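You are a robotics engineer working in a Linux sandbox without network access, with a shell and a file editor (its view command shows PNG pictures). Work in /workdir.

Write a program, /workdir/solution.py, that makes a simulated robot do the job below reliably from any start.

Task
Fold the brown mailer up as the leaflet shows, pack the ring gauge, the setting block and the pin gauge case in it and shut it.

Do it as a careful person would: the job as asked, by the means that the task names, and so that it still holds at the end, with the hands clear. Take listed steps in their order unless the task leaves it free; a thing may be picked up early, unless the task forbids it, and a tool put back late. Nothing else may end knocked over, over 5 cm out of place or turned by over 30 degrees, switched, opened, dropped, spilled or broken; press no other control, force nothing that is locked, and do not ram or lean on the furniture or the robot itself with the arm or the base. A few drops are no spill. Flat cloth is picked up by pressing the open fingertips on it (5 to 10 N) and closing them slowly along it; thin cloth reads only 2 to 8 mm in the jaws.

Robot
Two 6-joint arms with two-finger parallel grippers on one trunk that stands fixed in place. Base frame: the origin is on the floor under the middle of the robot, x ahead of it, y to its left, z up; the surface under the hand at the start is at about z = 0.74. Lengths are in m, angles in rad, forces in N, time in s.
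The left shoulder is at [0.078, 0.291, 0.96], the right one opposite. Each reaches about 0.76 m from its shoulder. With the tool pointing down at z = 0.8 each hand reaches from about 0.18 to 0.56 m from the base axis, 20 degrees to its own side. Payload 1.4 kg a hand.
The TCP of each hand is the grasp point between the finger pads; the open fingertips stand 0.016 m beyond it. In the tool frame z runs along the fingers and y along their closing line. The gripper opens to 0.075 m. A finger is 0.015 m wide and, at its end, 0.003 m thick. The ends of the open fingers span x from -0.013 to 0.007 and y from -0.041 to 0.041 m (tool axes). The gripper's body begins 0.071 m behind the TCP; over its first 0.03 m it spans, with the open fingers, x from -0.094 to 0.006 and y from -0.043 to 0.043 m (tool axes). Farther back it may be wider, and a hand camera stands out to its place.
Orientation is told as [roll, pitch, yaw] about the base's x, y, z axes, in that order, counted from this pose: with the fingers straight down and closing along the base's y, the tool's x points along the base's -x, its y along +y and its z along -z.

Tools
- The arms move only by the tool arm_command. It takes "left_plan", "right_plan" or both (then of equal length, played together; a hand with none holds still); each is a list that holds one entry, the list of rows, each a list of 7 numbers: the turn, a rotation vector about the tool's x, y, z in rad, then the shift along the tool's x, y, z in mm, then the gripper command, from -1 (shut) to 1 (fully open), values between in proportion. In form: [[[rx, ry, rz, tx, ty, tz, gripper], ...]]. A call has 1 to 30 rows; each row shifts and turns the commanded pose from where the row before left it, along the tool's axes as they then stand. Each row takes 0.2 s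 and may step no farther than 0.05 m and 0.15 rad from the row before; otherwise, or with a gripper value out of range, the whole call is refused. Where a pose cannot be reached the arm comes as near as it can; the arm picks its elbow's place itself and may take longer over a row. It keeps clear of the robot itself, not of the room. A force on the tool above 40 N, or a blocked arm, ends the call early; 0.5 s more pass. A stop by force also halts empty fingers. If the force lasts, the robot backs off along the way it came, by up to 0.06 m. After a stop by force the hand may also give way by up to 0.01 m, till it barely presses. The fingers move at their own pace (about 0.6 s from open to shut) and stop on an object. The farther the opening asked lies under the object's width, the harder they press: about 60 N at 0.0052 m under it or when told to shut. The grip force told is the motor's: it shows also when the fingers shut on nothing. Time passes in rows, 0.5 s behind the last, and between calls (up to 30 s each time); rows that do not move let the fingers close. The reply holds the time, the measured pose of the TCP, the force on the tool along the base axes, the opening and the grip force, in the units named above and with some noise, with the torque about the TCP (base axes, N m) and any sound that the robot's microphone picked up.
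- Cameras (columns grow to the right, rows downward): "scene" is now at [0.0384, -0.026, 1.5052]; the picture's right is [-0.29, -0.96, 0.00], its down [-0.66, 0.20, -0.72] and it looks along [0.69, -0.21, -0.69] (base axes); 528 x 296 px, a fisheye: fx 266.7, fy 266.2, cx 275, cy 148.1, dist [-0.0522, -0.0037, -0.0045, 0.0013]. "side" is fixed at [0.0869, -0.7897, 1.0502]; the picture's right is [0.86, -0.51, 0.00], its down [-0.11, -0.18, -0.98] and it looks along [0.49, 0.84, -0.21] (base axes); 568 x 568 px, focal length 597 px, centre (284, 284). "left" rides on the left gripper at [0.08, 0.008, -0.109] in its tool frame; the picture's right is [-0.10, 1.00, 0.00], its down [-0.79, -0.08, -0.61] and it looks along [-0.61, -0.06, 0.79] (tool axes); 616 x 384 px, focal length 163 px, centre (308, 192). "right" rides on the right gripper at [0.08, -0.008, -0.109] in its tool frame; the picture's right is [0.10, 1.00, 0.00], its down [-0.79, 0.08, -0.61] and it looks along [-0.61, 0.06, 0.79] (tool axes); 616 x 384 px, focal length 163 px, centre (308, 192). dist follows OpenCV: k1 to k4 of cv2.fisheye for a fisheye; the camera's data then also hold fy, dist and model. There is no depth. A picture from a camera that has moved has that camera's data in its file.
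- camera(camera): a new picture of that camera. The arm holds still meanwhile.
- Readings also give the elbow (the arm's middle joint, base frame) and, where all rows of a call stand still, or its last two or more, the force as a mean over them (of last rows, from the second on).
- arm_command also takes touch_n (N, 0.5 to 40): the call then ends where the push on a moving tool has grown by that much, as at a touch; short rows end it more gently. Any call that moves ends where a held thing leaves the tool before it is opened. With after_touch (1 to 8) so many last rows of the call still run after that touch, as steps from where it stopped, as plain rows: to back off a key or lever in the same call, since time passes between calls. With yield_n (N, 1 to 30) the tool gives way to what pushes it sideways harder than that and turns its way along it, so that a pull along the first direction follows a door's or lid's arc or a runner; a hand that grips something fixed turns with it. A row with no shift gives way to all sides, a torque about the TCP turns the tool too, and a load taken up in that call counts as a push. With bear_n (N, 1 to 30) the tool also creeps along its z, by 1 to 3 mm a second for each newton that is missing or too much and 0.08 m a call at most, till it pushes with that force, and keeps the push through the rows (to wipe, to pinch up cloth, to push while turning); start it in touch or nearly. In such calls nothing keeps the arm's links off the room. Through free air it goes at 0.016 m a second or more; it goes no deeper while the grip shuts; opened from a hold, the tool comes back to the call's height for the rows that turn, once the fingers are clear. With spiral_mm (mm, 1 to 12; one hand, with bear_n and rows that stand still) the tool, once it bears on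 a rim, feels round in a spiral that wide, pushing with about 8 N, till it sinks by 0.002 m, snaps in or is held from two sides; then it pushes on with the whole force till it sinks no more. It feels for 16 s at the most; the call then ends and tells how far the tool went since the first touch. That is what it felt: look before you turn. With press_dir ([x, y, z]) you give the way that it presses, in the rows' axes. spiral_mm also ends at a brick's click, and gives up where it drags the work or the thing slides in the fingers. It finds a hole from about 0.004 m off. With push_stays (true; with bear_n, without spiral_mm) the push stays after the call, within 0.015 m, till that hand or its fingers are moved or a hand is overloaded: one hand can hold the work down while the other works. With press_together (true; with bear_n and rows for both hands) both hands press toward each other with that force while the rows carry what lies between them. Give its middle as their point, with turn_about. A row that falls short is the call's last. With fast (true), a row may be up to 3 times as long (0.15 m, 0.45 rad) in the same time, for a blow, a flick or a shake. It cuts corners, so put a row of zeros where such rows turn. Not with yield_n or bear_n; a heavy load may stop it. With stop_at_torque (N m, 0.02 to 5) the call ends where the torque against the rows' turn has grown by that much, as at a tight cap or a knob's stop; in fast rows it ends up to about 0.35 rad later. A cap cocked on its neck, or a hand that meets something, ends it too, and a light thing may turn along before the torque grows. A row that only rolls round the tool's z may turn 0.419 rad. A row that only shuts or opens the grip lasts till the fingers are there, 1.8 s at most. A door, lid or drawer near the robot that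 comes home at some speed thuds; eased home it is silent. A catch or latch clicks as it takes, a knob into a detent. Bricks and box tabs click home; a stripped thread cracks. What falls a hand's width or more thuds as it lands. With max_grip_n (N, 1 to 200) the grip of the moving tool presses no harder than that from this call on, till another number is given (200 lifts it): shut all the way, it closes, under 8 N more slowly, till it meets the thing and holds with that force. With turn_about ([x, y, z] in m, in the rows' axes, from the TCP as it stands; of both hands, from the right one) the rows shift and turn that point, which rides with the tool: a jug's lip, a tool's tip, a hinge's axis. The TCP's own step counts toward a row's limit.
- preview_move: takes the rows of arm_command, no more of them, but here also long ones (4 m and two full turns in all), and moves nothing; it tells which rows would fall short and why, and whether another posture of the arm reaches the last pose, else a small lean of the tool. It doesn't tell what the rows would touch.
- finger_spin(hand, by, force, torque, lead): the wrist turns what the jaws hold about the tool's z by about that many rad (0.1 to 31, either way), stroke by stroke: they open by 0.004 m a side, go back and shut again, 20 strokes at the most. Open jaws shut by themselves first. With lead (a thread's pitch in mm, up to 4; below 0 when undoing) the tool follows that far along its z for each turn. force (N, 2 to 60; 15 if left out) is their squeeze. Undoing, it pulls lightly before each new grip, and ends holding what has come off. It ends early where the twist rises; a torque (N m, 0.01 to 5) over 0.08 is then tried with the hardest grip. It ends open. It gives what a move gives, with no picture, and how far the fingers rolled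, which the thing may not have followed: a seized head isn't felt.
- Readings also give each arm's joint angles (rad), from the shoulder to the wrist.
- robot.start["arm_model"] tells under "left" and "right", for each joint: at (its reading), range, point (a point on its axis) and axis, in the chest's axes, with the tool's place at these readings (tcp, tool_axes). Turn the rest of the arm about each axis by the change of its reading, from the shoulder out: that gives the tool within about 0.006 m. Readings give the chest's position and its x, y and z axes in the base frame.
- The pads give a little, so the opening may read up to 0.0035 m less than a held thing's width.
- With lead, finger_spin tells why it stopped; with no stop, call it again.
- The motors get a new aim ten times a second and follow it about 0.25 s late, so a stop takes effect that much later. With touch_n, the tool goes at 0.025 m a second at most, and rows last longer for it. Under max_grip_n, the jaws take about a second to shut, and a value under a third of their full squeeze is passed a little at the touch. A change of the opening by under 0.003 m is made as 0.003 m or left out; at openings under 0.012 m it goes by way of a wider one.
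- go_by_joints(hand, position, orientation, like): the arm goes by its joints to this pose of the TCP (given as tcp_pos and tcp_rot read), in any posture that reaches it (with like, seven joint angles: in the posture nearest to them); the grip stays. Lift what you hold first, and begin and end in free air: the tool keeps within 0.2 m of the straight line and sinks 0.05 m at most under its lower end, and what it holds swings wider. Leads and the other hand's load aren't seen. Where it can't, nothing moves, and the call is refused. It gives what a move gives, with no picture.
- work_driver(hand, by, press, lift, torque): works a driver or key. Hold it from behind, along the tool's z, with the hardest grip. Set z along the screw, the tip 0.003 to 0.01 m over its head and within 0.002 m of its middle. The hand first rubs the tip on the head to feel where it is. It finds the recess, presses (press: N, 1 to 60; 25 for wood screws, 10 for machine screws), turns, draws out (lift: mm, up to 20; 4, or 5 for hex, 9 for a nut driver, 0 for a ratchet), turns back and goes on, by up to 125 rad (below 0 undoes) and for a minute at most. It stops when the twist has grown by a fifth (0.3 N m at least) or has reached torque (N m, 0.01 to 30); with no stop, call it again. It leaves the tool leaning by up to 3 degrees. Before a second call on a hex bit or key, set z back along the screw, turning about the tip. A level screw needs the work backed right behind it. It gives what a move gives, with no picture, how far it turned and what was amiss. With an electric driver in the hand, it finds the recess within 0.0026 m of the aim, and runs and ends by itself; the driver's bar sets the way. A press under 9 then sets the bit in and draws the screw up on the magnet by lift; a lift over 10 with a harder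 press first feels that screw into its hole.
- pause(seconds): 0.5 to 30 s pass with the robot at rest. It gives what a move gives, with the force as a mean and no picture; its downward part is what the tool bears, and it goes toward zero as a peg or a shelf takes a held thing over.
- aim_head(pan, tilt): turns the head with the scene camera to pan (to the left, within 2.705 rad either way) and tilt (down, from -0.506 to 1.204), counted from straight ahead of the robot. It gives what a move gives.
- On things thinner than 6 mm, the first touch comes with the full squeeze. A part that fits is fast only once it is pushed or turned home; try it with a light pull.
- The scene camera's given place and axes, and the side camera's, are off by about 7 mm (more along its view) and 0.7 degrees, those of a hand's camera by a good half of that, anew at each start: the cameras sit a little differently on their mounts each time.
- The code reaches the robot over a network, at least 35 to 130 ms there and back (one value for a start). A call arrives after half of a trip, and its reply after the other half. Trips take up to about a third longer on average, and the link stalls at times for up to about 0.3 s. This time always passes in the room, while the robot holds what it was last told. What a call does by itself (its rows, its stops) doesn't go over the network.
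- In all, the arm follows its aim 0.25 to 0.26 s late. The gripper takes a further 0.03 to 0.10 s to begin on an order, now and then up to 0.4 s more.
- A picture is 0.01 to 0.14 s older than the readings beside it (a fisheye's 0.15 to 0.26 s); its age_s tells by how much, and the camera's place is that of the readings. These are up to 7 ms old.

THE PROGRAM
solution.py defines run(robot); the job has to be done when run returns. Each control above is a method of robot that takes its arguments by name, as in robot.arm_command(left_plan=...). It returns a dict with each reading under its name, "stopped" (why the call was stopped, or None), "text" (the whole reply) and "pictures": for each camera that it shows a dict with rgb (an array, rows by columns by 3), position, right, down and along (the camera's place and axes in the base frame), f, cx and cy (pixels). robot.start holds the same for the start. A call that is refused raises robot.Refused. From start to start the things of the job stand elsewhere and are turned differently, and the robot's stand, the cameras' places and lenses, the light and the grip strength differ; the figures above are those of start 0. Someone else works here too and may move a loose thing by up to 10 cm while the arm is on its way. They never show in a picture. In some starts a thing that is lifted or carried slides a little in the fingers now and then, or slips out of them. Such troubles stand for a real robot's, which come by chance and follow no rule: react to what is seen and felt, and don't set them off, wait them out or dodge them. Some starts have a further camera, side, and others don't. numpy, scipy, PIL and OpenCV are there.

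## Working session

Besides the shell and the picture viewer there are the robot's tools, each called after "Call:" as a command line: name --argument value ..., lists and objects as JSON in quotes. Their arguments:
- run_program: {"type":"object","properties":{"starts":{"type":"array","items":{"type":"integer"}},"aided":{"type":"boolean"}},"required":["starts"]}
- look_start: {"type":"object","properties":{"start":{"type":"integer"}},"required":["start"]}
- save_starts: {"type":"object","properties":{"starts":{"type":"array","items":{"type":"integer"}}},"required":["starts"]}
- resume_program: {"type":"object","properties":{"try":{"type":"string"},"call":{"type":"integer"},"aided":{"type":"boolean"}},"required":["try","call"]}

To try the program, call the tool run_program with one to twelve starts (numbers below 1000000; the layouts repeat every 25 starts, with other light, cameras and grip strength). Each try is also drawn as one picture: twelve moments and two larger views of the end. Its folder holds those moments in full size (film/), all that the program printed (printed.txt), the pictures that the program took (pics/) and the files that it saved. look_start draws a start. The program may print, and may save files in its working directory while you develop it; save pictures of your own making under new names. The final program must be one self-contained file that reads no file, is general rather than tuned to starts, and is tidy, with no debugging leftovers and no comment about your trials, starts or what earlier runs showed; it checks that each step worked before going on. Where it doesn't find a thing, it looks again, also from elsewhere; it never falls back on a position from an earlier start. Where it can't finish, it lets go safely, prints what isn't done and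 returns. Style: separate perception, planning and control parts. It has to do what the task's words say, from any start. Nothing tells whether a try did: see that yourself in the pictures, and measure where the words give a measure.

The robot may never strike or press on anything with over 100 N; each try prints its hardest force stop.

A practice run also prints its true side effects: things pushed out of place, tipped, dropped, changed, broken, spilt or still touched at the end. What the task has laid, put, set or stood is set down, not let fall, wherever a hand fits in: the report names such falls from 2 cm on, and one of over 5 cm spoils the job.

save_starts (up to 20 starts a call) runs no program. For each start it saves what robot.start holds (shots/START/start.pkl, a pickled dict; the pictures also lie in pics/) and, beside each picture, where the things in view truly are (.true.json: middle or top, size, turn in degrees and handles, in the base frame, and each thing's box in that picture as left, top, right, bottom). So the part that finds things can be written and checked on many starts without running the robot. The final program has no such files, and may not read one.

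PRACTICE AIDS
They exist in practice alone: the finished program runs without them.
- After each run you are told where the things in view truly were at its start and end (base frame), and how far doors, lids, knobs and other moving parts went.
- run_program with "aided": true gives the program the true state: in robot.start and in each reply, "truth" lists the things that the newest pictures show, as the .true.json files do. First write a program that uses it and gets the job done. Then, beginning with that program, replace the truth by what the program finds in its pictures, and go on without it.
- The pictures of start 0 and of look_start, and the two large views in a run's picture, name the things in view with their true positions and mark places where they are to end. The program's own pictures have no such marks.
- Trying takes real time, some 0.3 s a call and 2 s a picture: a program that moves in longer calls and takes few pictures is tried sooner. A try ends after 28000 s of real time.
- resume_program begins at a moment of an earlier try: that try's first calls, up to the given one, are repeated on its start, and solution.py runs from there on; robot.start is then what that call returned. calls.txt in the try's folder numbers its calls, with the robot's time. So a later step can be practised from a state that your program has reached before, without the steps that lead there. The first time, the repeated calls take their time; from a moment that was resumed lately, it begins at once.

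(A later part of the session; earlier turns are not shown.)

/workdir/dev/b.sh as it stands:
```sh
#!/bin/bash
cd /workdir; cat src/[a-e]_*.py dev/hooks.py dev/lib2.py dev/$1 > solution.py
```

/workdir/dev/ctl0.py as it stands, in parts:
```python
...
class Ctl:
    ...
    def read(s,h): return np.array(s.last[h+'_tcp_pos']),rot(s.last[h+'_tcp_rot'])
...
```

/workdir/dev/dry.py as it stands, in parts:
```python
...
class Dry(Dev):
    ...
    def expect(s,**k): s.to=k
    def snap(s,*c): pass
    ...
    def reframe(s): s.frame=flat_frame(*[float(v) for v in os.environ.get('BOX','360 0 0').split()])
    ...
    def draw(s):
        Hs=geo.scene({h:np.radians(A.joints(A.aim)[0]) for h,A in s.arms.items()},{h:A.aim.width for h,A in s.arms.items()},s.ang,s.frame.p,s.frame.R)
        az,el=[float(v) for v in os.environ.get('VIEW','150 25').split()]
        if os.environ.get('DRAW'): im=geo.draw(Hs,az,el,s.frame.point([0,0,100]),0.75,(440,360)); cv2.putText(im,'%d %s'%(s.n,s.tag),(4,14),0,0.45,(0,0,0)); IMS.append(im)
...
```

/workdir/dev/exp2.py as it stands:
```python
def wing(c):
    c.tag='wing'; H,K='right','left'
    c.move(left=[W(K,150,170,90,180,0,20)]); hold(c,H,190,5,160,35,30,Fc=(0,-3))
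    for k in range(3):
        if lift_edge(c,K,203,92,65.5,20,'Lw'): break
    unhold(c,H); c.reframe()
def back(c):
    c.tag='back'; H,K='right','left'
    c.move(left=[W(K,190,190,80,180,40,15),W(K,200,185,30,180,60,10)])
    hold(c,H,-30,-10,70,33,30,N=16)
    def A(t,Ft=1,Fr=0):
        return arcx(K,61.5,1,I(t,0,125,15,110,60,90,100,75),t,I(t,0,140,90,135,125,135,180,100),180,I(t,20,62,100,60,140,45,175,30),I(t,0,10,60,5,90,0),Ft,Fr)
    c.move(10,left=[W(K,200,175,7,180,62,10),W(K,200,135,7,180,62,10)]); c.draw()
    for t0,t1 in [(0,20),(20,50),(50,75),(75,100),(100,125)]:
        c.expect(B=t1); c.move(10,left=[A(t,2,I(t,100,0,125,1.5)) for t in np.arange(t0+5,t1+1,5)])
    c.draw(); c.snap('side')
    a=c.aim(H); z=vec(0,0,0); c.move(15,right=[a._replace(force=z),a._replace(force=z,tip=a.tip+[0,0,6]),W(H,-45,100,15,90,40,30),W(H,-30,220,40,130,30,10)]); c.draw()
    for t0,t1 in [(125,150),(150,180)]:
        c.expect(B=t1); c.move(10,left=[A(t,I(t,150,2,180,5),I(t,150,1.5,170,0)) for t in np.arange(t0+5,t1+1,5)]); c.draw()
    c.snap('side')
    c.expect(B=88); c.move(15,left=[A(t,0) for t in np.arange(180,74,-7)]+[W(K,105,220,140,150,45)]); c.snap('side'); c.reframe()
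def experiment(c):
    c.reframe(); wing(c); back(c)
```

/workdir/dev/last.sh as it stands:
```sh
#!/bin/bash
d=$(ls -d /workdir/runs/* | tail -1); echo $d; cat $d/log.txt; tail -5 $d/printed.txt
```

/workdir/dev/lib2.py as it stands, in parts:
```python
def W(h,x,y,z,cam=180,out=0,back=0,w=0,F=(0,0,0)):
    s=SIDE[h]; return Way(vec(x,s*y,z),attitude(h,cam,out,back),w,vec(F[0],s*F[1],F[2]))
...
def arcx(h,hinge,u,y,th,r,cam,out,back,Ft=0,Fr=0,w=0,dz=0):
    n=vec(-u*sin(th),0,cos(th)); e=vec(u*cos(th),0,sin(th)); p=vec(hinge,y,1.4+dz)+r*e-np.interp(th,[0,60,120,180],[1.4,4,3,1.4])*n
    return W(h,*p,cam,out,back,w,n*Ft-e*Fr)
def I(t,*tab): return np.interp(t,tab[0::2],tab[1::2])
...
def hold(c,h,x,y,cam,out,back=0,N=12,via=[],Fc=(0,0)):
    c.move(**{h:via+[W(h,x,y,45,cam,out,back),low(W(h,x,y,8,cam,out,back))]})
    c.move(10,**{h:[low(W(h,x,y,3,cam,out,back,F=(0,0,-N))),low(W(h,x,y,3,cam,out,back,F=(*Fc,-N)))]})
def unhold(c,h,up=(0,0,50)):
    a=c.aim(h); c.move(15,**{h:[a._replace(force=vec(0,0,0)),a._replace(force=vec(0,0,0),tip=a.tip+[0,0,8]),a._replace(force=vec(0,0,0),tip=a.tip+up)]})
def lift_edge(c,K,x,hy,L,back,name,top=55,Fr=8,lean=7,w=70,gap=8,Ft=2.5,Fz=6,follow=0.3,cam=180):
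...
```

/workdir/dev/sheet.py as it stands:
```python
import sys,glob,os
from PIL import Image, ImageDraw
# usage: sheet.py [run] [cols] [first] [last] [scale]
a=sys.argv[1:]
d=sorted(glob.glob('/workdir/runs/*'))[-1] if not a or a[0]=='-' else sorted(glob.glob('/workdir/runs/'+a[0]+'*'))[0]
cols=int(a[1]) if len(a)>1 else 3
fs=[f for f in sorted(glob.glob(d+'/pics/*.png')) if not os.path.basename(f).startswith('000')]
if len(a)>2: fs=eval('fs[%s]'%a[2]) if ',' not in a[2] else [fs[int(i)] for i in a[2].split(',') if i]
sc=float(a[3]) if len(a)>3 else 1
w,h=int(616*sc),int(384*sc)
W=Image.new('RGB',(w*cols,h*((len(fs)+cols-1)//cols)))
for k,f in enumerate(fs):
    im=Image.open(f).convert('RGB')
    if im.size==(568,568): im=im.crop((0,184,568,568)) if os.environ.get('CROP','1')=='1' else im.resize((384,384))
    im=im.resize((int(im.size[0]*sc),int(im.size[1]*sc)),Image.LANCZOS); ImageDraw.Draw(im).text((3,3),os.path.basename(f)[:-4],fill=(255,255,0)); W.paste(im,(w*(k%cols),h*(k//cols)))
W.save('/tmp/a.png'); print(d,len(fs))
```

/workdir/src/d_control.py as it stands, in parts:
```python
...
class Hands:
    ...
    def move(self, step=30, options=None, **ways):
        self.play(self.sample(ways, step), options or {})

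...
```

```bash
cd /workdir/dev; python3 - <<'E'
s=open('exp2.py').read()
s=s.replace("""    c.move(left=[W(K,190,190,80,180,40,15),W(K,200,185,30,180,60,10)])
    hold(c,H,-30,-10,70,33,30,N=16)
""","""    c.move(left=[W(K,190,190,80,180,40,15),W(K,200,185,30,180,52,10)])
    hold(c,H,-30,-10,70,33,30,N=16)
""")
s=s.replace("I(t,0,125,15,110,60,90,100,75)","I(t,0,70,100,70)").replace("I(t,20,62,100,60,140,45,175,30)","I(t,5,54,25,66,100,60,140,45,175,30)")
s=s.replace("c.move(10,left=[W(K,200,175,7,180,62,10),W(K,200,135,7,180,62,10)]); c.draw()","c.move(10,left=[W(K,200,175,7,180,52,10),W(K,200,120,6,180,52,10)]); c.move(7,left=[W(K,200,95,7,180,53,10,F=(0,-2,0)),W(K,200,72,10,180,54,10,F=(0,-2,0))]); c.draw()")
s=s.replace("c.reframe(); wing(c); back(c)","c.reframe()\n    if c.n<14: wing(c)\n    back(c)")
open('exp2.py','w').write(s)
E
./b.sh exp2.py; BOX="365 0 0" python3 dry.py 2>&1 | grep -i "ik\|beam\|table\|ROW"
```

```text
12 back [7]: beam-cmd r 11@6arm
```

Call:
resume_program --try "026_start2" --call 14 --aided true

```text
start 2: the program ran to its end; ended at 78 s after 18 calls; force stops 0; side effects: none; picture: runs/027_start2/film.png
truly, at the start (base frame, m): brown mailer middle [0.389, 0.031, 0.741], turned -88.0 degrees; ring gauge middle [0.727, 0.368, 0.748], turned -105.0 degrees; brown mailer inside top [0.393, 0.031, 0.743], turned -88.0 degrees; setting block middle [0.535, 0.274, 0.748], turned 149.0 degrees; pin gauge case middle [0.511, -0.377, 0.748], turned -105.0 degrees; brown mailer right front ear middle [0.297, -0.1, 0.741], turned to -0.0 degrees (shut 90.0, open 0.0); brown mailer front wall middle [0.292, 0.027, 0.741], turned to 0.0 degrees (shut 90.0, open 0.0); brown mailer right outer wall middle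 [0.394, -0.109, 0.741], turned to -0.0 degrees (shut 90.0, open 0.0); brown mailer right wall top middle [0.396, -0.149, 0.741], turned to 0.0 degrees (shut 90.0, open 0.0); brown mailer right inner wall middle [0.397, -0.188, 0.741], turned to 0.0 degrees (shut 90.0, open 0.0); brown mailer right back ear middle [0.491, -0.093, 0.741], turned to 0.0 degrees (shut 90.0, open 0.0); brown mailer left front ear middle [0.288, 0.155, 0.741], turned to -0.0 degrees (shut 90.0, open 0.0); brown mailer back wall middle [0.488, 0.034, 0.741], turned to -0.0 degrees (shut 90.0, open 0.0); brown mailer left inner wall middle [0.382, 0.25, 0.741], turned to 0.0 degrees (shut 90.0, open 0.0); brown mailer left outer wall middle [0.385, 0.171, 0.741], turned to 0.0 degrees (shut 90.0, open 0.0); brown mailer left wall top middle [0.383, 0.211, 0.741], turned to 0.0 degrees (shut 90.0, open 0.0)
truly, at the end (base frame, m): brown mailer middle [0.267, -0.033, 0.742], turned -56.0 degrees; ring gauge middle [0.727, 0.368, 0.748], turned -105.0 degrees; brown mailer inside top [0.27, -0.03, 0.743], turned -56.0 degrees; setting block middle [0.535, 0.274, 0.748], turned 149.0 degrees; pin gauge case middle [0.511, -0.377, 0.748], turned -105.0 degrees; brown mailer right wall top middle [0.367, -0.182, 0.742], turned to 0.0 degrees (shut 90.0, open 0.0); brown mailer right inner wall middle [0.389, -0.215, 0.742], turned to -0.0 degrees (shut 90.0, open 0.0); brown mailer right outer wall middle [0.345, -0.149, 0.742], turned to 0.0 degrees (shut 90.0, open 0.0); brown mailer right front ear middle [0.257, -0.192, 0.742], turned to 0.4 degrees (shut 90.0, open 0.0); brown mailer right back ear middle [0.403, -0.095, 0.772], turned to 0.1 degrees (shut 90.0, open 0.0); brown mailer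 tuck flap middle [0.409, 0.063, 0.939], turned to -0.7 degrees (shut 90.0, open 0.0); brown mailer right lid wing middle [0.438, -0.062, 0.858], turned to 0.5 degrees (shut 90.0, open 0.0); brown mailer left lid wing middle [0.298, 0.128, 0.864], turned to 27.4 degrees (shut 90.0, open 0.0); brown mailer front wall middle [0.185, -0.087, 0.742], turned to 0.2 degrees (shut 90.0, open 0.0); brown mailer lid middle [0.372, 0.038, 0.858], turned to 1.0 degrees (shut 90.0, open 0.0); brown mailer back wall middle [0.333, 0.012, 0.773], turned to 60.3 degrees (shut 90.0, open 0.0)
truly, parts that move: brown mailer right front ear turns from 90 (shut) to 0 (open) degrees: -0 at the start, -0 to 0.4 on the way, 0.4 at the end; brown mailer front wall turns from 90 (shut) to 0 (open) degrees: 0 at the start, 0 to 0.2 on the way, 0.2 at the end; brown mailer right outer wall turns from 90 (shut) to 0 (open) degrees: -0 at the start, -0 to 0.6 on the way, 0 at the end; brown mailer right wall top turns from 90 (shut) to 0 (open) degrees: 0 at the start, 0 to 0.1 on the way, 0 at the end; brown mailer right inner wall turns from 90 (shut) to 0 (open) degrees: 0 at the start, 0 to 0 on the way, -0 at the end; brown mailer right back ear turns from 90 (shut) to 0 (open) degrees: 0 at the start, 0 to 0.1 on the way, 0.1 at the end; brown mailer left front ear turns from 90 (shut) to 0 (open) degrees: -0 at the start, -0 to -0 on the way, 0 at the end; brown mailer back wall turns from 90 (shut) to 0 (open) degrees: -0 at the start, -0.1 to 124.8 on the way, 60.3 at the end
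```

```bash
cd /workdir/dev; ./last.sh | cut -c1-200; CROP=0 python3 sheet.py - 3 : 1
```

```text
/workdir/runs/027_start2
        box (369 5 0) z1 t0 Lw=25
restored /workdir/runs/026_start2/states.pkl 14
#15 34s back | l (200 185 30) err(-1 -1 1) F(-8 -2 1) w0.0
#16 38s back | r (-30 10 12) err(-2 -4 -3) F(0 -1 3) w0.0
#17 40s back | r (-30 10 7) err(-5 -10 -5) F(-2 -3 22) w0.0
        box (369 5 0) z0 t0 Lw=25
#18 42s back | l (200 120 6) err(-1 4 -5) F(0 2 0) w0.0
        box (369 5 0) z0 t0 Lw=34
#19 45s back | l (200 72 10) err(4 8 -6) F(4 4 -2) w0.0
        box (370 1 -3) z0 t0 B=2 Lw=56
#20 47s back | l (193 70 47) err(4 8 -9) F(5 1 -4) w0.0
        box (371 1 -4) z1 t0 B=15 Lw=48 Lid=5
#21 50s back | l (152 70 104) err(1 10 -8) F(8 3 -3) w0.0
        box (371 1 -4) z0 t0 B=48 Lw=38 Lid=6
#22 52s back | l (100 70 132) err(2 12 -10) F(7 5 -2) w0.0
        box (371 1 -4) z0 t0 B=75 Lw=29 Lid=6
#23 55s back | l (41 70 135) err(-1 3 -7) F(5 1 -1) w0.0
        box (371 1 -4) z0 t0 B=104 Lw=28 Lid=6
#24 57s back | l (-14 70 114) err(12 2 2) F(7 0 2) w0.0
        box (371 1 -4) z0 t0 B=125 Lw=28 Lid=1 T=-5
#25 pic side
#26 63s back | r (-30 -220 40) err(0 -1 -1) F(-2 0 0) w0.0
        box (285 -15 26) z0 t0 B=73 Lw=28 Lid=1 T=-1
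#27 66s back | l (-41 70 63) err(-4 6 -10) F(-1 0 1) w0.0
        box (271 -21 33) z0 t0 B=70 Lw=28 Lid=2 T=-1
#28 68s back | l (-38 70 3) err(-8 11 -3) F(-1 3 8) w0.0
        box (267 -32 33) z1 t0 B=66 Lw=28 Lid=1
#29 pic side
#30 75s back | l (101 97 133) err(0 1 -2) F(-6 -1 0) w0.0
        box (267 -33 34) z1 t0 B=60 Lw=27 Lid=1 T=-1
#31 78s back | l (105 220 140) err(-1 1 -3) F(-6 -2 0) w0.0
#32 pic side
/workdir/runs/027_start2 3
```

```bash
cd /workdir/dev; python3 - <<'E'
s=open('exp2.py').read()
a=s.index('def back(')
s=s[:a]+'''def back(c):
    c.tag='back'; H,K='right','left'
    c.move(left=[W(K,190,190,80,180,40,15),W(K,200,185,30,180,54,10)])
    hold(c,H,5,-10,100,33,20,N=16)
    def A(t,Ft=1):
        return arcx(K,61.5,1,70,t,I(t,0,140,90,135),180,I(t,10,58,25,66,100,60),I(t,0,10,60,5,90,0),Ft)
    def B(t,Ft=1,Fr=0):
        return arcx(K,61.5,1,I(t,55,70,95,30),t,I(t,55,137,95,165,130,165,180,100),180,I(t,55,63,120,58,150,45,175,30),I(t,0,10,60,5,90,0),Ft,Fr)
    c.move(10,left=[W(K,200,175,7,180,54,10),W(K,200,122,7,180,54,10)]); c.move(7,left=[W(K,200,102,13,180,56,10,F=(0,-1,1)),W(K,199,82,22,180,58,10,F=(0,-1,1)),A(15,2)]); c.draw()
    for t0,t1 in [(15,50),(50,100)]:
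        c.expect(B=t1); c.move(10,left=[A(t,2) for t in np.arange(t0+5,t1+1,5)])
    c.draw()
    c.expect(B=50); c.move(15,left=[A(t,0) for t in np.arange(100,49,-10)]); c.draw()
    unhold(c,H); hold(c,H,-5,165,170,35,5,N=18,Fc=(1,0))
    for t0,t1 in [(50,90),(90,120),(120,150),(150,180)]:
        c.expect(B=t1); c.move(10,left=[B(t,I(t,50,0,100,1.5,150,2,180,5)) for t in np.arange(t0+5,t1+1,5)]); c.draw()
    c.snap('side')
    c.expect(B=88); c.move(15,left=[B(t,0) for t in np.arange(180,74,-7)]+[W(K,105,220,170,170,55)]); unhold(c,H); c.snap('side'); c.reframe()
def experiment(c):
    c.reframe()
    if c.n<14: wing(c)
    back(c)
'''
open('exp2.py','w').write(s)
E
./b.sh exp2.py; BOX="365 0 0" python3 dry.py 2>&1
```

```text
13 back [9]: Lw l -1@8(-6 0 -12)
14 back [10]: Lw l -1@1(5 8 -12)
15 back [14]: Lid l 0@13(-13 -7 -12); Lw l -1@11(-17 0 -51)
16 back [20]: Lid l -1@6(-6 -8 -12); Lw l -1@16(7 -2 -18); Lid r 5@19(-94 -43 -71)
17 back [11]: Lid l -1@1(-6 -8 -12); Lw l -1@4(-2 8 -12)
21 back [16]: Lid l -1@15(4 -9 -18); T l -1@12(-3 -17 -38); Lw l -1@2(-14 -11 -24)
22 back [12]: Lid l -1@4(7 16 -44); T l -1@1(7 -8 -51); Lw l -1@1(7 21 -49)
23 back [12]: Lid l 2@0(7 9 -18); Lw l 5@0(7 19 -44)
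```

Call:
resume_program --try "026_start2" --call 14 --aided true

```text
start 2: the program ran to its end; ended at 89 s after 20 calls; force stops 0; side effects: none; picture: runs/028_start2/film.png
truly, at the start (base frame, m): brown mailer middle [0.389, 0.031, 0.741], turned -88.0 degrees; ring gauge middle [0.727, 0.368, 0.748], turned -105.0 degrees; brown mailer inside top [0.393, 0.031, 0.743], turned -88.0 degrees; setting block middle [0.535, 0.274, 0.748], turned 149.0 degrees; pin gauge case middle [0.511, -0.377, 0.748], turned -105.0 degrees; brown mailer right front ear middle [0.297, -0.1, 0.741], turned to -0.0 degrees (shut 90.0, open 0.0); brown mailer front wall middle [0.292, 0.027, 0.741], turned to 0.0 degrees (shut 90.0, open 0.0); brown mailer right outer wall middle [0.394, -0.109, 0.741], turned to -0.0 degrees (shut 90.0, open 0.0); brown mailer right wall top middle [0.396, -0.149, 0.741], turned to 0.0 degrees (shut 90.0, open 0.0); brown mailer right inner wall middle [0.397, -0.188, 0.741], turned to 0.0 degrees (shut 90.0, open 0.0); brown mailer right back ear middle [0.491, -0.093, 0.741], turned to 0.0 degrees (shut 90.0, open 0.0); brown mailer left front ear middle [0.288, 0.155, 0.741], turned to -0.0 degrees (shut 90.0, open 0.0); brown mailer back wall middle [0.488, 0.034, 0.741], turned to -0.0 degrees (shut 90.0, open 0.0); brown mailer left inner wall middle [0.382, 0.25, 0.741], turned to 0.0 degrees (shut 90.0, open 0.0); brown mailer left outer wall middle [0.385, 0.171, 0.741], turned to 0.0 degrees (shut 90.0, open 0.0); brown mailer left wall top middle [0.383, 0.211, 0.741], turned to 0.0 degrees (shut 90.0, open 0.0)
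truly, at the end (base frame, m): brown mailer middle [0.36, -0.002, 0.741], turned -90.0 degrees; ring gauge middle [0.727, 0.368, 0.748], turned -105.0 degrees; brown mailer inside top [0.364, -0.002, 0.743], turned -90.0 degrees; setting block middle [0.535, 0.274, 0.748], turned 149.0 degrees; pin gauge case middle [0.511, -0.377, 0.748], turned -105.0 degrees; brown mailer right wall top middle [0.359, -0.182, 0.742], turned to 1.0 degrees (shut 90.0, open 0.0); brown mailer right outer wall middle [0.359, -0.142, 0.741], turned to -0.0 degrees (shut 90.0, open 0.0); brown mailer right back ear middle [0.425, -0.13, 0.776], turned to -1.3 degrees (shut 90.0, open 0.0); brown mailer right lid wing middle [0.402, -0.122, 0.868], turned to 0.5 degrees (shut 90.0, open 0.0); brown mailer right inner wall middle [0.359, -0.221, 0.742], turned to -0.0 degrees (shut 90.0, open 0.0); brown mailer right front ear middle [0.263, -0.129, 0.742], turned to 1.3 degrees (shut 90.0, open 0.0); brown mailer left lid wing middle [0.396, 0.115, 0.865], turned to 18.9 degrees (shut 90.0, open 0.0); brown mailer lid middle [0.403, -0.003, 0.868], turned to 30.5 degrees (shut 90.0, open 0.0); brown mailer back wall middle [0.425, -0.003, 0.778], turned to 84.6 degrees (shut 90.0, open 0.0); brown mailer left back ear middle [0.427, 0.125, 0.776], turned to -1.3 degrees (shut 90.0, open 0.0); brown mailer front wall middle [0.263, -0.002, 0.742], turned to 0.0 degrees (shut 90.0, open 0.0)
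truly, parts that move: brown mailer right front ear turns from 90 (shut) to 0 (open) degrees: -0 at the start, -0 to 2.1 on the way, 1.3 at the end; brown mailer front wall turns from 90 (shut) to 0 (open) degrees: 0 at the start, -0.1 to 0.2 on the way, 0 at the end; brown mailer right outer wall turns from 90 (shut) to 0 (open) degrees: -0 at the start, -0.1 to 2.1 on the way, -0 at the end; brown mailer right wall top turns from 90 (shut) to 0 (open) degrees: 0 at the start, 0 to 1 on the way, 1 at the end; brown mailer right inner wall turns from 90 (shut) to 0 (open) degrees: 0 at the start, 0 to 0 on the way, -0 at the end; brown mailer right back ear turns from 90 (shut) to 0 (open) degrees: 0 at the start, -11.4 to 0 on the way, -1.3 at the end; brown mailer left front ear turns from 90 (shut) to 0 (open) degrees: -0 at the start, -0 to 0.1 on the way, 0.1 at the end; brown mailer back wall turns from 90 (shut) to 0 (open) degrees: -0 at the start, -0.1 to 141.7 on the way, 84.6 at the end
```

```bash
cd /workdir/dev; ./last.sh | cut -c1-200; CROP=0 python3 sheet.py - 3 : 1
```

```text
/workdir/runs/028_start2
        box (369 5 0) z1 t0 Lw=25
restored /workdir/runs/026_start2/states.pkl 14
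#15 34s back | l (200 185 30) err(-1 0 0) F(-8 -2 2) w0.0
#16 37s back | r (5 10 13) err(-3 -2 -3) F(1 0 2) w0.0
#17 39s back | r (5 10 8) err(-7 -8 -5) F(-3 -5 25) w0.0
        box (369 5 0) z0 t0 Lw=25
#18 42s back | l (200 122 7) err(-2 3 -5) F(5 2 -1) w0.0
        box (369 5 0) z0 t0 Lw=32
#19 44s back | l (196 70 35) err(6 16 -7) F(4 4 -3) w0.0
        box (372 3 -3) z0 t0 B=10 Lw=50 Lid=3
#20 48s back | l (152 70 104) err(5 14 -7) F(0 2 0) w0.0
        box (372 3 -3) z0 t0 B=46 Lw=39 Lid=7
#21 52s back | l (41 70 135) err(10 2 -4) F(8 1 0) w0.0
        box (372 3 -3) z0 t0 B=100 Lw=25 Lid=1 T=-2
#22 55s back | l (152 70 104) err(1 0 1) F(-6 -1 2) w0.0
        box (372 3 -3) z0 t0 B=60 Lw=26 Lid=2 T=-1
#23 58s back | r (5 10 58) err(2 0 1) F(0 0 -2) w0.0
        box (361 -2 -1) z1 t0 B=55 Lw=26 Lid=2 T=-1
#24 61s back | r (-5 -165 11) err(-3 -1 -2) F(-1 1 2) w0.0
        box (361 -3 0) z1 t0 B=54 Lw=26 Lid=2 T=-1
#25 63s back | r (-5 -165 6) err(-7 -4 -4) F(-2 -2 20) w0.0
        box (360 -3 0) z1 t0 B=54 Rt=1 Lw=26 Lid=2 T=-1
#26 67s back | l (65 35 163) err(-3 1 -3) F(6 0 -1) w0.0
        box (360 -3 0) z4 t2 B=88 Rfe=2 Rbe=-1 Ro=2 Rt=1 Lw=25 Lid=4 T=-1
#27 70s back | l (-18 30 146) err(-3 1 -3) F(6 1 0) w0.0
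        box (360 -3 0) z1 t0 B=119 Rfe=1 Rbe=-1 Rt=1 Lw=25 Lid=5 T=-1
#28 73s back | l (-58 30 73) err(-7 -1 2) F(1 1 3) w0.0
        box (360 -3 0) z0 t0 B=139 Rfe=1 Rbe=-5 Rt=1 Lw=25 Lid=23 T=-1
#29 76s back | l (-38 30 3) err(-28 -1 24) F(-7 7 20) w0.0
        box (360 -3 0) z0 t0 B=142 Rbe=-11 Rt=1 Lw=12 Lid=58 T=-13
#30 pic side
#31 82s back | l (87 43 155) err(-1 1 0) F(0 0 0) w0.0
        box (360 -3 0) z0 t0 B=85 Rfe=1 Rbe=-1 Rt=1 Lbe=-1 Lw=19 Lid=31 T=-1
#32 86s back | l (105 220 170) err(-1 1 0) F(-5 -2 -1) w0.0
        box (360 -3 0) z0 t0 B=85 Rfe=1 Rbe=-1 Rt=1 Lbe=-1 Lw=19 Lid=31
#33 89s back | r (-5 -165 56) err(1 0 3) F(1 -1 -2) w0.0
        box (360 -2 0) z0 t0 B=85 Rfe=1 Rbe=-1 Rt=1 Lbe=-1 Lw=19 Lid=30
#34 pic side
/workdir/runs/028_start2 2
```

```bash
cd /workdir/dev; python3 - <<'E'
s=open('exp2.py').read()
s=s.replace("hold(c,H,-5,165,170,35,5","c.reframe(); hold(c,H,-5,180,170,35,5").replace("np.arange(100,49,-10)","np.arange(100,39,-10)").replace("[(50,90),(90,120),(120,150),(150,180)]","[(45,120),(120,150),(150,180)]")
a=s.index('def experiment(')
s=s[:a]+'''def front(c):
    c.tag='front'; H,K='right','left'
    c.move(left=[W(K,-40,220,130,180,20,0),W(K,-75,180,90,180,0,-8)]); hold(c,H,-28,5,130,38,5,N=16,Fc=(0,-2),via=[W(H,-28,140,120,130,38,5)])
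    for k in range(3):
        if lift_edge(c,K,-80,100,59.5,-8,'Lfe',Fr=7): break
    def A(t,Ft=1,y=None):
        return arcx(K,-61.5,-1,I(t,20,82,60,75,100,60) if y is None else y,t,I(t,0,55,60,58,180,55),I(t,10,180,45,150,90,110),I(t,10,58,45,55,90,40,170,30),I(t,0,-8,60,0,120,10),Ft)
    c.move(left=[W(K,-105,190,50,180,40,-8),W(K,-108,185,25,180,54,-8)])
    c.move(10,left=[W(K,-108,175,7,180,54,-8),W(K,-108,128,7,180,54,-8)]); c.draw()
    c.move(6,left=[W(K,-110,110,10,180,56,-8,F=(0,-1,1)),W(K,-112,92,16,180,58,-8,F=(0,-2,2)),A(20,3.5)]); c.draw()
    for t0,t1 in [(20,45),(45,80)]:
        c.expect(F=t1); c.move(6,left=[A(t,3.5) for t in np.arange(t0+5,t1+1,5)]); c.draw()
    c.expect(F=38); c.move(10,left=[A(t,0) for t in np.arange(80,29,-10)])
    unhold(c,H,(0,0,20)); c.reframe(); hold(c,H,24,20,110,35,15,N=16,Fc=(-2,0))
    for t0,t1 in [(30,90),(90,130),(130,180)]:
        c.expect(F=t1); c.move(8,left=[A(t,I(t,35,0,80,3.5,150,3.5,180,7)) for t in np.arange(t0+5,t1+1,5)]); c.draw()
    c.snap('side')
    c.expect(F=88); c.move(10,left=[A(t,0) for t in np.arange(180,69,-10)]+[W(K,-90,70,110,110,35),W(K,-60,200,150,130,20)]); unhold(c,H,(-10,-20,110)); c.snap('side'); c.reframe()
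def experiment(c):
    c.reframe()
    if c.n<14: wing(c)
    back(c); front(c)
'''
open('exp2.py','w').write(s)
E
./b.sh exp2.py; BOX="370 0 0" DRAW=1 VIEW="150 25" python3 dry.py 2>&1 | grep front
```

```text
27 front [15]: Lid r 7@14(-94 -43 -71)
28 front [7]: Lid r 6@5(-94 -43 -71)
29 front [4]: Lw l -1@3arm
30 front [14]: Lw l -1@0arm
31 front [8]: Lw l -1@3arm; Lid r 6@0(-94 -43 -71)
32 front [5]: Lid r 6@0(-94 -43 -71)
33 front [15]: Lw l 6@5arm; Lid r 6@0(-94 -43 -71)
35 front [8]: Lfe l -1@7(-20 1 -18)
36 front [11]: beam l 11@10(97 -20 -115); Lfe l -1@2(-23 7 -12)
37 front [10]: beam l 11@0(97 -20 -115); F l 4@9(7 -2 -14); Lfe l -1@9(7 5 -18); Lid r 6@0(-94 -43 -71)
38 front [14]: F l -1@8(7 4 -14); Lfe l -1@5(7 9 -18); Lid r 6@0(-94 -43 -71); Rfe r -1@7(92 -15 -112)
39 front [16]: beam l 13@15(97 -20 -115); F l 0@0(7 4 -14); Lfe l -1@11(4 14 -31); Lid r 6@0(-94 -43 -71); Rfe r -1@0(80 -20 -118)
40 front [8]: Lid r 6@0(-94 -43 -71)
41 front [6]: Lid r -1@4(-88 -43 -81)
42 front [7]: Lid r -1@2(-82 -43 -77)
43 front [24]: F l -1@15(5 8 -12); Lfe l -1@7(0 12 -25); Lid r -1@0(-82 -43 -77); Rfe r -0@23(92 20 -122)
44 front [8]: F l 1@0(5 8 -12); F r -1@7(7 22 -51); Lid r -1@0(-82 -43 -77); Rfe r -1@0(88 20 -114)
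45 front [10]: hands 2@5(-92 -18 -55)(-94 43 -71); F r -1@2(7 15 -33); Lid r -1@0(-82 -43 -77); Rfe r 5@0(77 -15 -101)
46 front [44]: hands 2@4(-92 -18 -55)(-94 43 -71); F r -1@15(7 14 -31); Lid r -1@0(-82 -43 -77); Rfe r -1@38(81 20 -109)
47 front [14]: Lid r -1@0(-82 -43 -77); T r 1@10(-94 -43 -71); Rfe r 2@0(97 20 -115)
```

```bash
cd /workdir; ls; ls dev src; cat src/a_kin.py; cat src/d_control.py
```

```text
dev
pics
runs
shots
solution.py
src
start0
dev:
b.sh
calfit.py
cam.py
ctl0.py
ctl1.py
dry.py
exp1.py
exp2.py
exp3.py
exp_cal.py
fit_005_start2.pkl
fit_005_start3.pkl
flatfit.py
geo.py
handview.py
hooks.py
kin.py
last.sh
layouts.py
lib2.py
mean.npy
probe.py
probe_an.py
sheet.py
srch.py
stiff.py
stiff2.py

src:
a_kin.py
d_control.py
"""Folds the brown mailer, packs the three gauges into it and shuts it.

Lengths are in mm and angles in degrees unless a name says otherwise. The "table frame" is the base frame
lowered to the table top. The "box frame" lies under the middle of the mailer's base, x toward the lid.
"""
from collections import namedtuple

import cv2
import numpy as np
from scipy.ndimage import map_coordinates
from scipy.optimize import least_squares
from scipy.spatial.transform import Rotation

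TABLE_Z = 0.74
SIDE = {'left': 1, 'right': -1}
OTHER = {'left': 'right', 'right': 'left'}


class Trouble(Exception):
    """A step did not work."""


# ----------------------------------------------------------------------------------------------------------------
# Geometry of the robot
# ----------------------------------------------------------------------------------------------------------------

def vec(*values):
    return np.array(values, float)


def turn(axis, degrees):
    """Rotation matrix about a coordinate axis (0, 1 or 2)."""
    c, s = np.cos(np.radians(degrees)), np.sin(np.radians(degrees))
    i, j = (axis + 1) % 3, (axis + 2) % 3
    matrix = np.eye(3)
    matrix[i, i], matrix[i, j], matrix[j, i], matrix[j, j] = c, -s, s, c
    return matrix


def sin(degrees):
    return np.sin(np.radians(degrees))


def cos(degrees):
    return np.cos(np.radians(degrees))


def atan2(y, x):
    return np.degrees(np.arctan2(y, x))


def to_table(point_m):
    return (np.array(point_m, float) - [0, 0, TABLE_Z]) * 1000


class Frame(namedtuple('Frame', 'p R')):
    """A position with its axes."""

    def point(self, local):
        return np.asarray(local) @ self.R.T + self.p

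    def local(self, point):
        return (np.asarray(point) - self.p) @ self.R

    def then(self, inner):
        return Frame(self.point(inner.p), self.R @ inner.R)

    def inverse(self):
        return Frame(-self.p @ self.R, self.R.T)


def flat_frame(x, y, yaw):
    return Frame(vec(x, y, 0), turn(2, yaw))


TOOL_DOWN = np.diag([-1.0, 1.0, -1.0])
FINGERTIP = vec(0, 0, 16)
SHOULDER_LINK, UPPER_ARM, FOREARM, WRIST_LINK, FOREARM_BEND = 20.0, 264.0, 252.24, 74.0, 13.76
WRIST_TO_TCP = vec(44, 0, 166.3)
JOINT_LOW = vec(-148, -88, 2, -88, 2, -118)
JOINT_HIGH = vec(173, 118, 175, 88, 178, 118)


def shoulder(hand):
    return vec(60, 300 * SIDE[hand], 220)


def forward(hand, q):
    """The TCP's frame for six joint angles."""
    s, pitch, fore = SIDE[hand], q[1] + q[2] + q[3], q[1] + q[2] - FOREARM_BEND
    swing = turn(2, -s * q[0])
    out = SHOULDER_LINK + UPPER_ARM * sin(q[1]) + FOREARM * sin(fore) + WRIST_LINK * sin(pitch)
    up = UPPER_ARM * cos(q[1]) + FOREARM * cos(fore) + WRIST_LINK * cos(pitch)
    axes = swing @ turn(1, pitch) @ turn(0, -s * (q[4] - 90)) @ turn(2, -s * q[5])
    return Frame(shoulder(hand) + swing @ [out, 0, up] + axes @ WRIST_TO_TCP, axes)


def inverse(hand, tcp):
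    """The joint angles for a TCP frame, and how far they are from the nearest limit (negative: out of reach)."""
    s, wrist = SIDE[hand], tcp.p - tcp.R @ WRIST_TO_TCP - shoulder(hand)
    swing = atan2(wrist[1], wrist[0])
    axes = turn(2, -swing) @ tcp.R
    pitch = atan2(axes[0, 2], axes[2, 2]) % 360
    out = np.hypot(wrist[0], wrist[1]) - SHOULDER_LINK - WRIST_LINK * sin(pitch)
    up = wrist[2] - WRIST_LINK * cos(pitch)
    reach = np.hypot(out, up)
    elbow = np.degrees(np.arccos(np.clip((reach ** 2 - UPPER_ARM ** 2 - FOREARM ** 2) / (2 * UPPER_ARM * FOREARM), -1, 1)))
    lift = atan2(out, up) - atan2(FOREARM * sin(elbow), UPPER_ARM + FOREARM * cos(elbow))
    bend = np.degrees(np.arcsin(np.clip(-axes[1, 2], -1, 1)))
    q = vec(-s * swing, lift, elbow + FOREARM_BEND, pitch - lift - elbow - FOREARM_BEND, 90 - s * bend,
            -s * atan2(axes[1, 0], axes[1, 1]))
    return q, min((q - JOINT_LOW).min(), (JOINT_HIGH - q).min(), (UPPER_ARM + FOREARM - reach) / 2)


def read_tcp(reply, hand):
    axes = Rotation.from_euler('xyz', reply[hand + '_tcp_rot']).as_matrix() @ TOOL_DOWN
    return Frame(to_table(reply[hand + '_tcp_pos']), axes)


def attitude(hand, camera=180, out=0, back=0):
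    """Tool axes. camera: where the hand's camera stands (180 toward the robot, 90 toward the hand's own side);
    out and back: how far the hand leans to its own side and toward the robot."""
    s = SIDE[hand]
    return turn(0, -s * out) @ turn(1, -back) @ turn(2, s * (camera - 180)) @ TOOL_DOWN


# ----------------------------------------------------------------------------------------------------------------
# Control
# ----------------------------------------------------------------------------------------------------------------

JOINT_FRICTION = vec(0.3, 0.95, 0.75, 0.75, 0.6, 0.45)      # degrees that a joint trails its command
JOINT_STIFFNESS = vec(76, 76, 76, 11, 11.5, 10)             # N m per rad
OPEN = 75.0

# A waypoint: the point between the fingertips, the tool's axes, the opening and the force to press with.
Way = namedtuple('Way', 'tip R width force', defaults=(0.0, (0, 0, 0)))


def blend(a, b, part):
    spin = Rotation.from_matrix(a.R.T @ b.R).as_rotvec()
    return Way(a.tip + (b.tip - a.tip) * part, a.R @ Rotation.from_rotvec(spin * part).as_matrix(),
               a.width + (b.width - a.width) * part, a.force + (b.force - a.force) * part)


def way_in(frame, way):
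    """A waypoint given in a frame, told in that frame's parent."""
    return Way(frame.point(way.tip), frame.R @ way.R, float(way.width), frame.R @ np.array(way.force, float))


class Arm:
    """Turns the true poses wanted of one hand into rows for its soft, slightly misread joints."""

    def __init__(self, hand, reply):
        self.hand = hand
        self.offsets = np.zeros(6)
        self.restart(reply, 1000 * reply[hand + '_width'])

    def true_tcp(self, reply):
        return forward(self.hand, inverse(self.hand, read_tcp(reply, self.hand))[0] + self.offsets)

    def restart(self, reply, width):
        tcp = self.true_tcp(reply)
        self.command = read_tcp(reply, self.hand)
        self.aim = Way(tcp.point(FINGERTIP), tcp.R, width, np.zeros(3))
        self.lead = np.zeros(6)

    def joints(self, way):
        return inverse(self.hand, Frame(way.tip - way.R @ FINGERTIP, way.R))

    def give(self, q, force):
        """How far the joints give under a force at the fingertip."""
        if not force.any():
            return np.zeros(6)
        tip = forward(self.hand, q).point(FINGERTIP)
        levers = [(forward(self.hand, q + 0.01 * e).point(FINGERTIP) - tip) / np.radians(0.01) for e in np.eye(6)]
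        return np.degrees(np.array(levers) @ force / 1000 / JOINT_STIFFNESS)

    def row(self, way):
        q = self.joints(way)[0]
        self.lead = np.clip(self.lead + 2 * (q - self.joints(self.aim)[0]), -JOINT_FRICTION, JOINT_FRICTION)
        command = forward(self.hand, q - self.offsets + self.lead + self.give(q, way.force))
        step = self.command.inverse().then(command)
        self.command, self.aim = command, way
        grip = np.clip(2 * way.width / OPEN - 1, -1, 1)
        return [float(v) for v in (*Rotation.from_matrix(step.R).as_rotvec(), *step.p, grip)]


class Hands:
    """Moves both hands along waypoints given in the box frame."""

    def __init__(self, robot):
        self.robot = robot
        self.reply = robot.start
        self.arms = {hand: Arm(hand, self.reply) for hand in SIDE}
        self.frame = flat_frame(0, 0, 0)

    def aim(self, hand):
        return way_in(self.frame.inverse(), self.arms[hand].aim)

    def tip(self, hand):
        return self.frame.local(self.arms[hand].true_tcp(self.reply).point(FINGERTIP))

    def force(self, hand):
        return np.array(self.reply[hand + '_wrist_force']) @ self.frame.R

    def width(self, hand):
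        return 1000 * self.reply[hand + '_width']

    def sample(self, ways, step):
        """Splits the hands' waypoints, which are passed together, into steps of one row."""
        last = {hand: self.arms[hand].aim for hand in ways}
        path = []
        for k in range(max(map(len, ways.values()))):
            goal = {hand: way_in(self.frame, way[min(k, len(way) - 1)]) for hand, way in ways.items()}
            count = 1
            for hand in ways:
                a, b = last[hand], goal[hand]
                spin = np.degrees(Rotation.from_matrix(a.R.T @ b.R).magnitude())
                count = max(count, np.linalg.norm(b.tip - a.tip) / step, spin / min(6, 2 + step / 4),
                            np.linalg.norm(b.force - a.force) / 3, abs(b.width - a.width) / step / 2)
            count = int(np.ceil(count))
            path += [{hand: blend(last[hand], goal[hand], (i + 1) / count) for hand in ways} for i in range(count)]
            last = goal
        return path

    def move(self, step=30, options=None, **ways):
        self.play(self.sample(ways, step), options or {})

    def play(self, path, options):
        for first in range(0, len(path), 30):
            plans = {hand + '_plan': [[self.arms[hand].row(point[hand]) for point in path[first:first + 30]]]
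                     for hand in path[0]}
            self.reply = self.robot.arm_command(**plans, **options)
            if self.reply['stopped'] or 'out of reach' in self.reply['text']:
                for hand in path[0]:
                    self.arms[hand].restart(self.reply, self.arms[hand].aim.width)
                raise Trouble('a move fell short: %s' % (self.reply['stopped'] or 'out of reach'))
```

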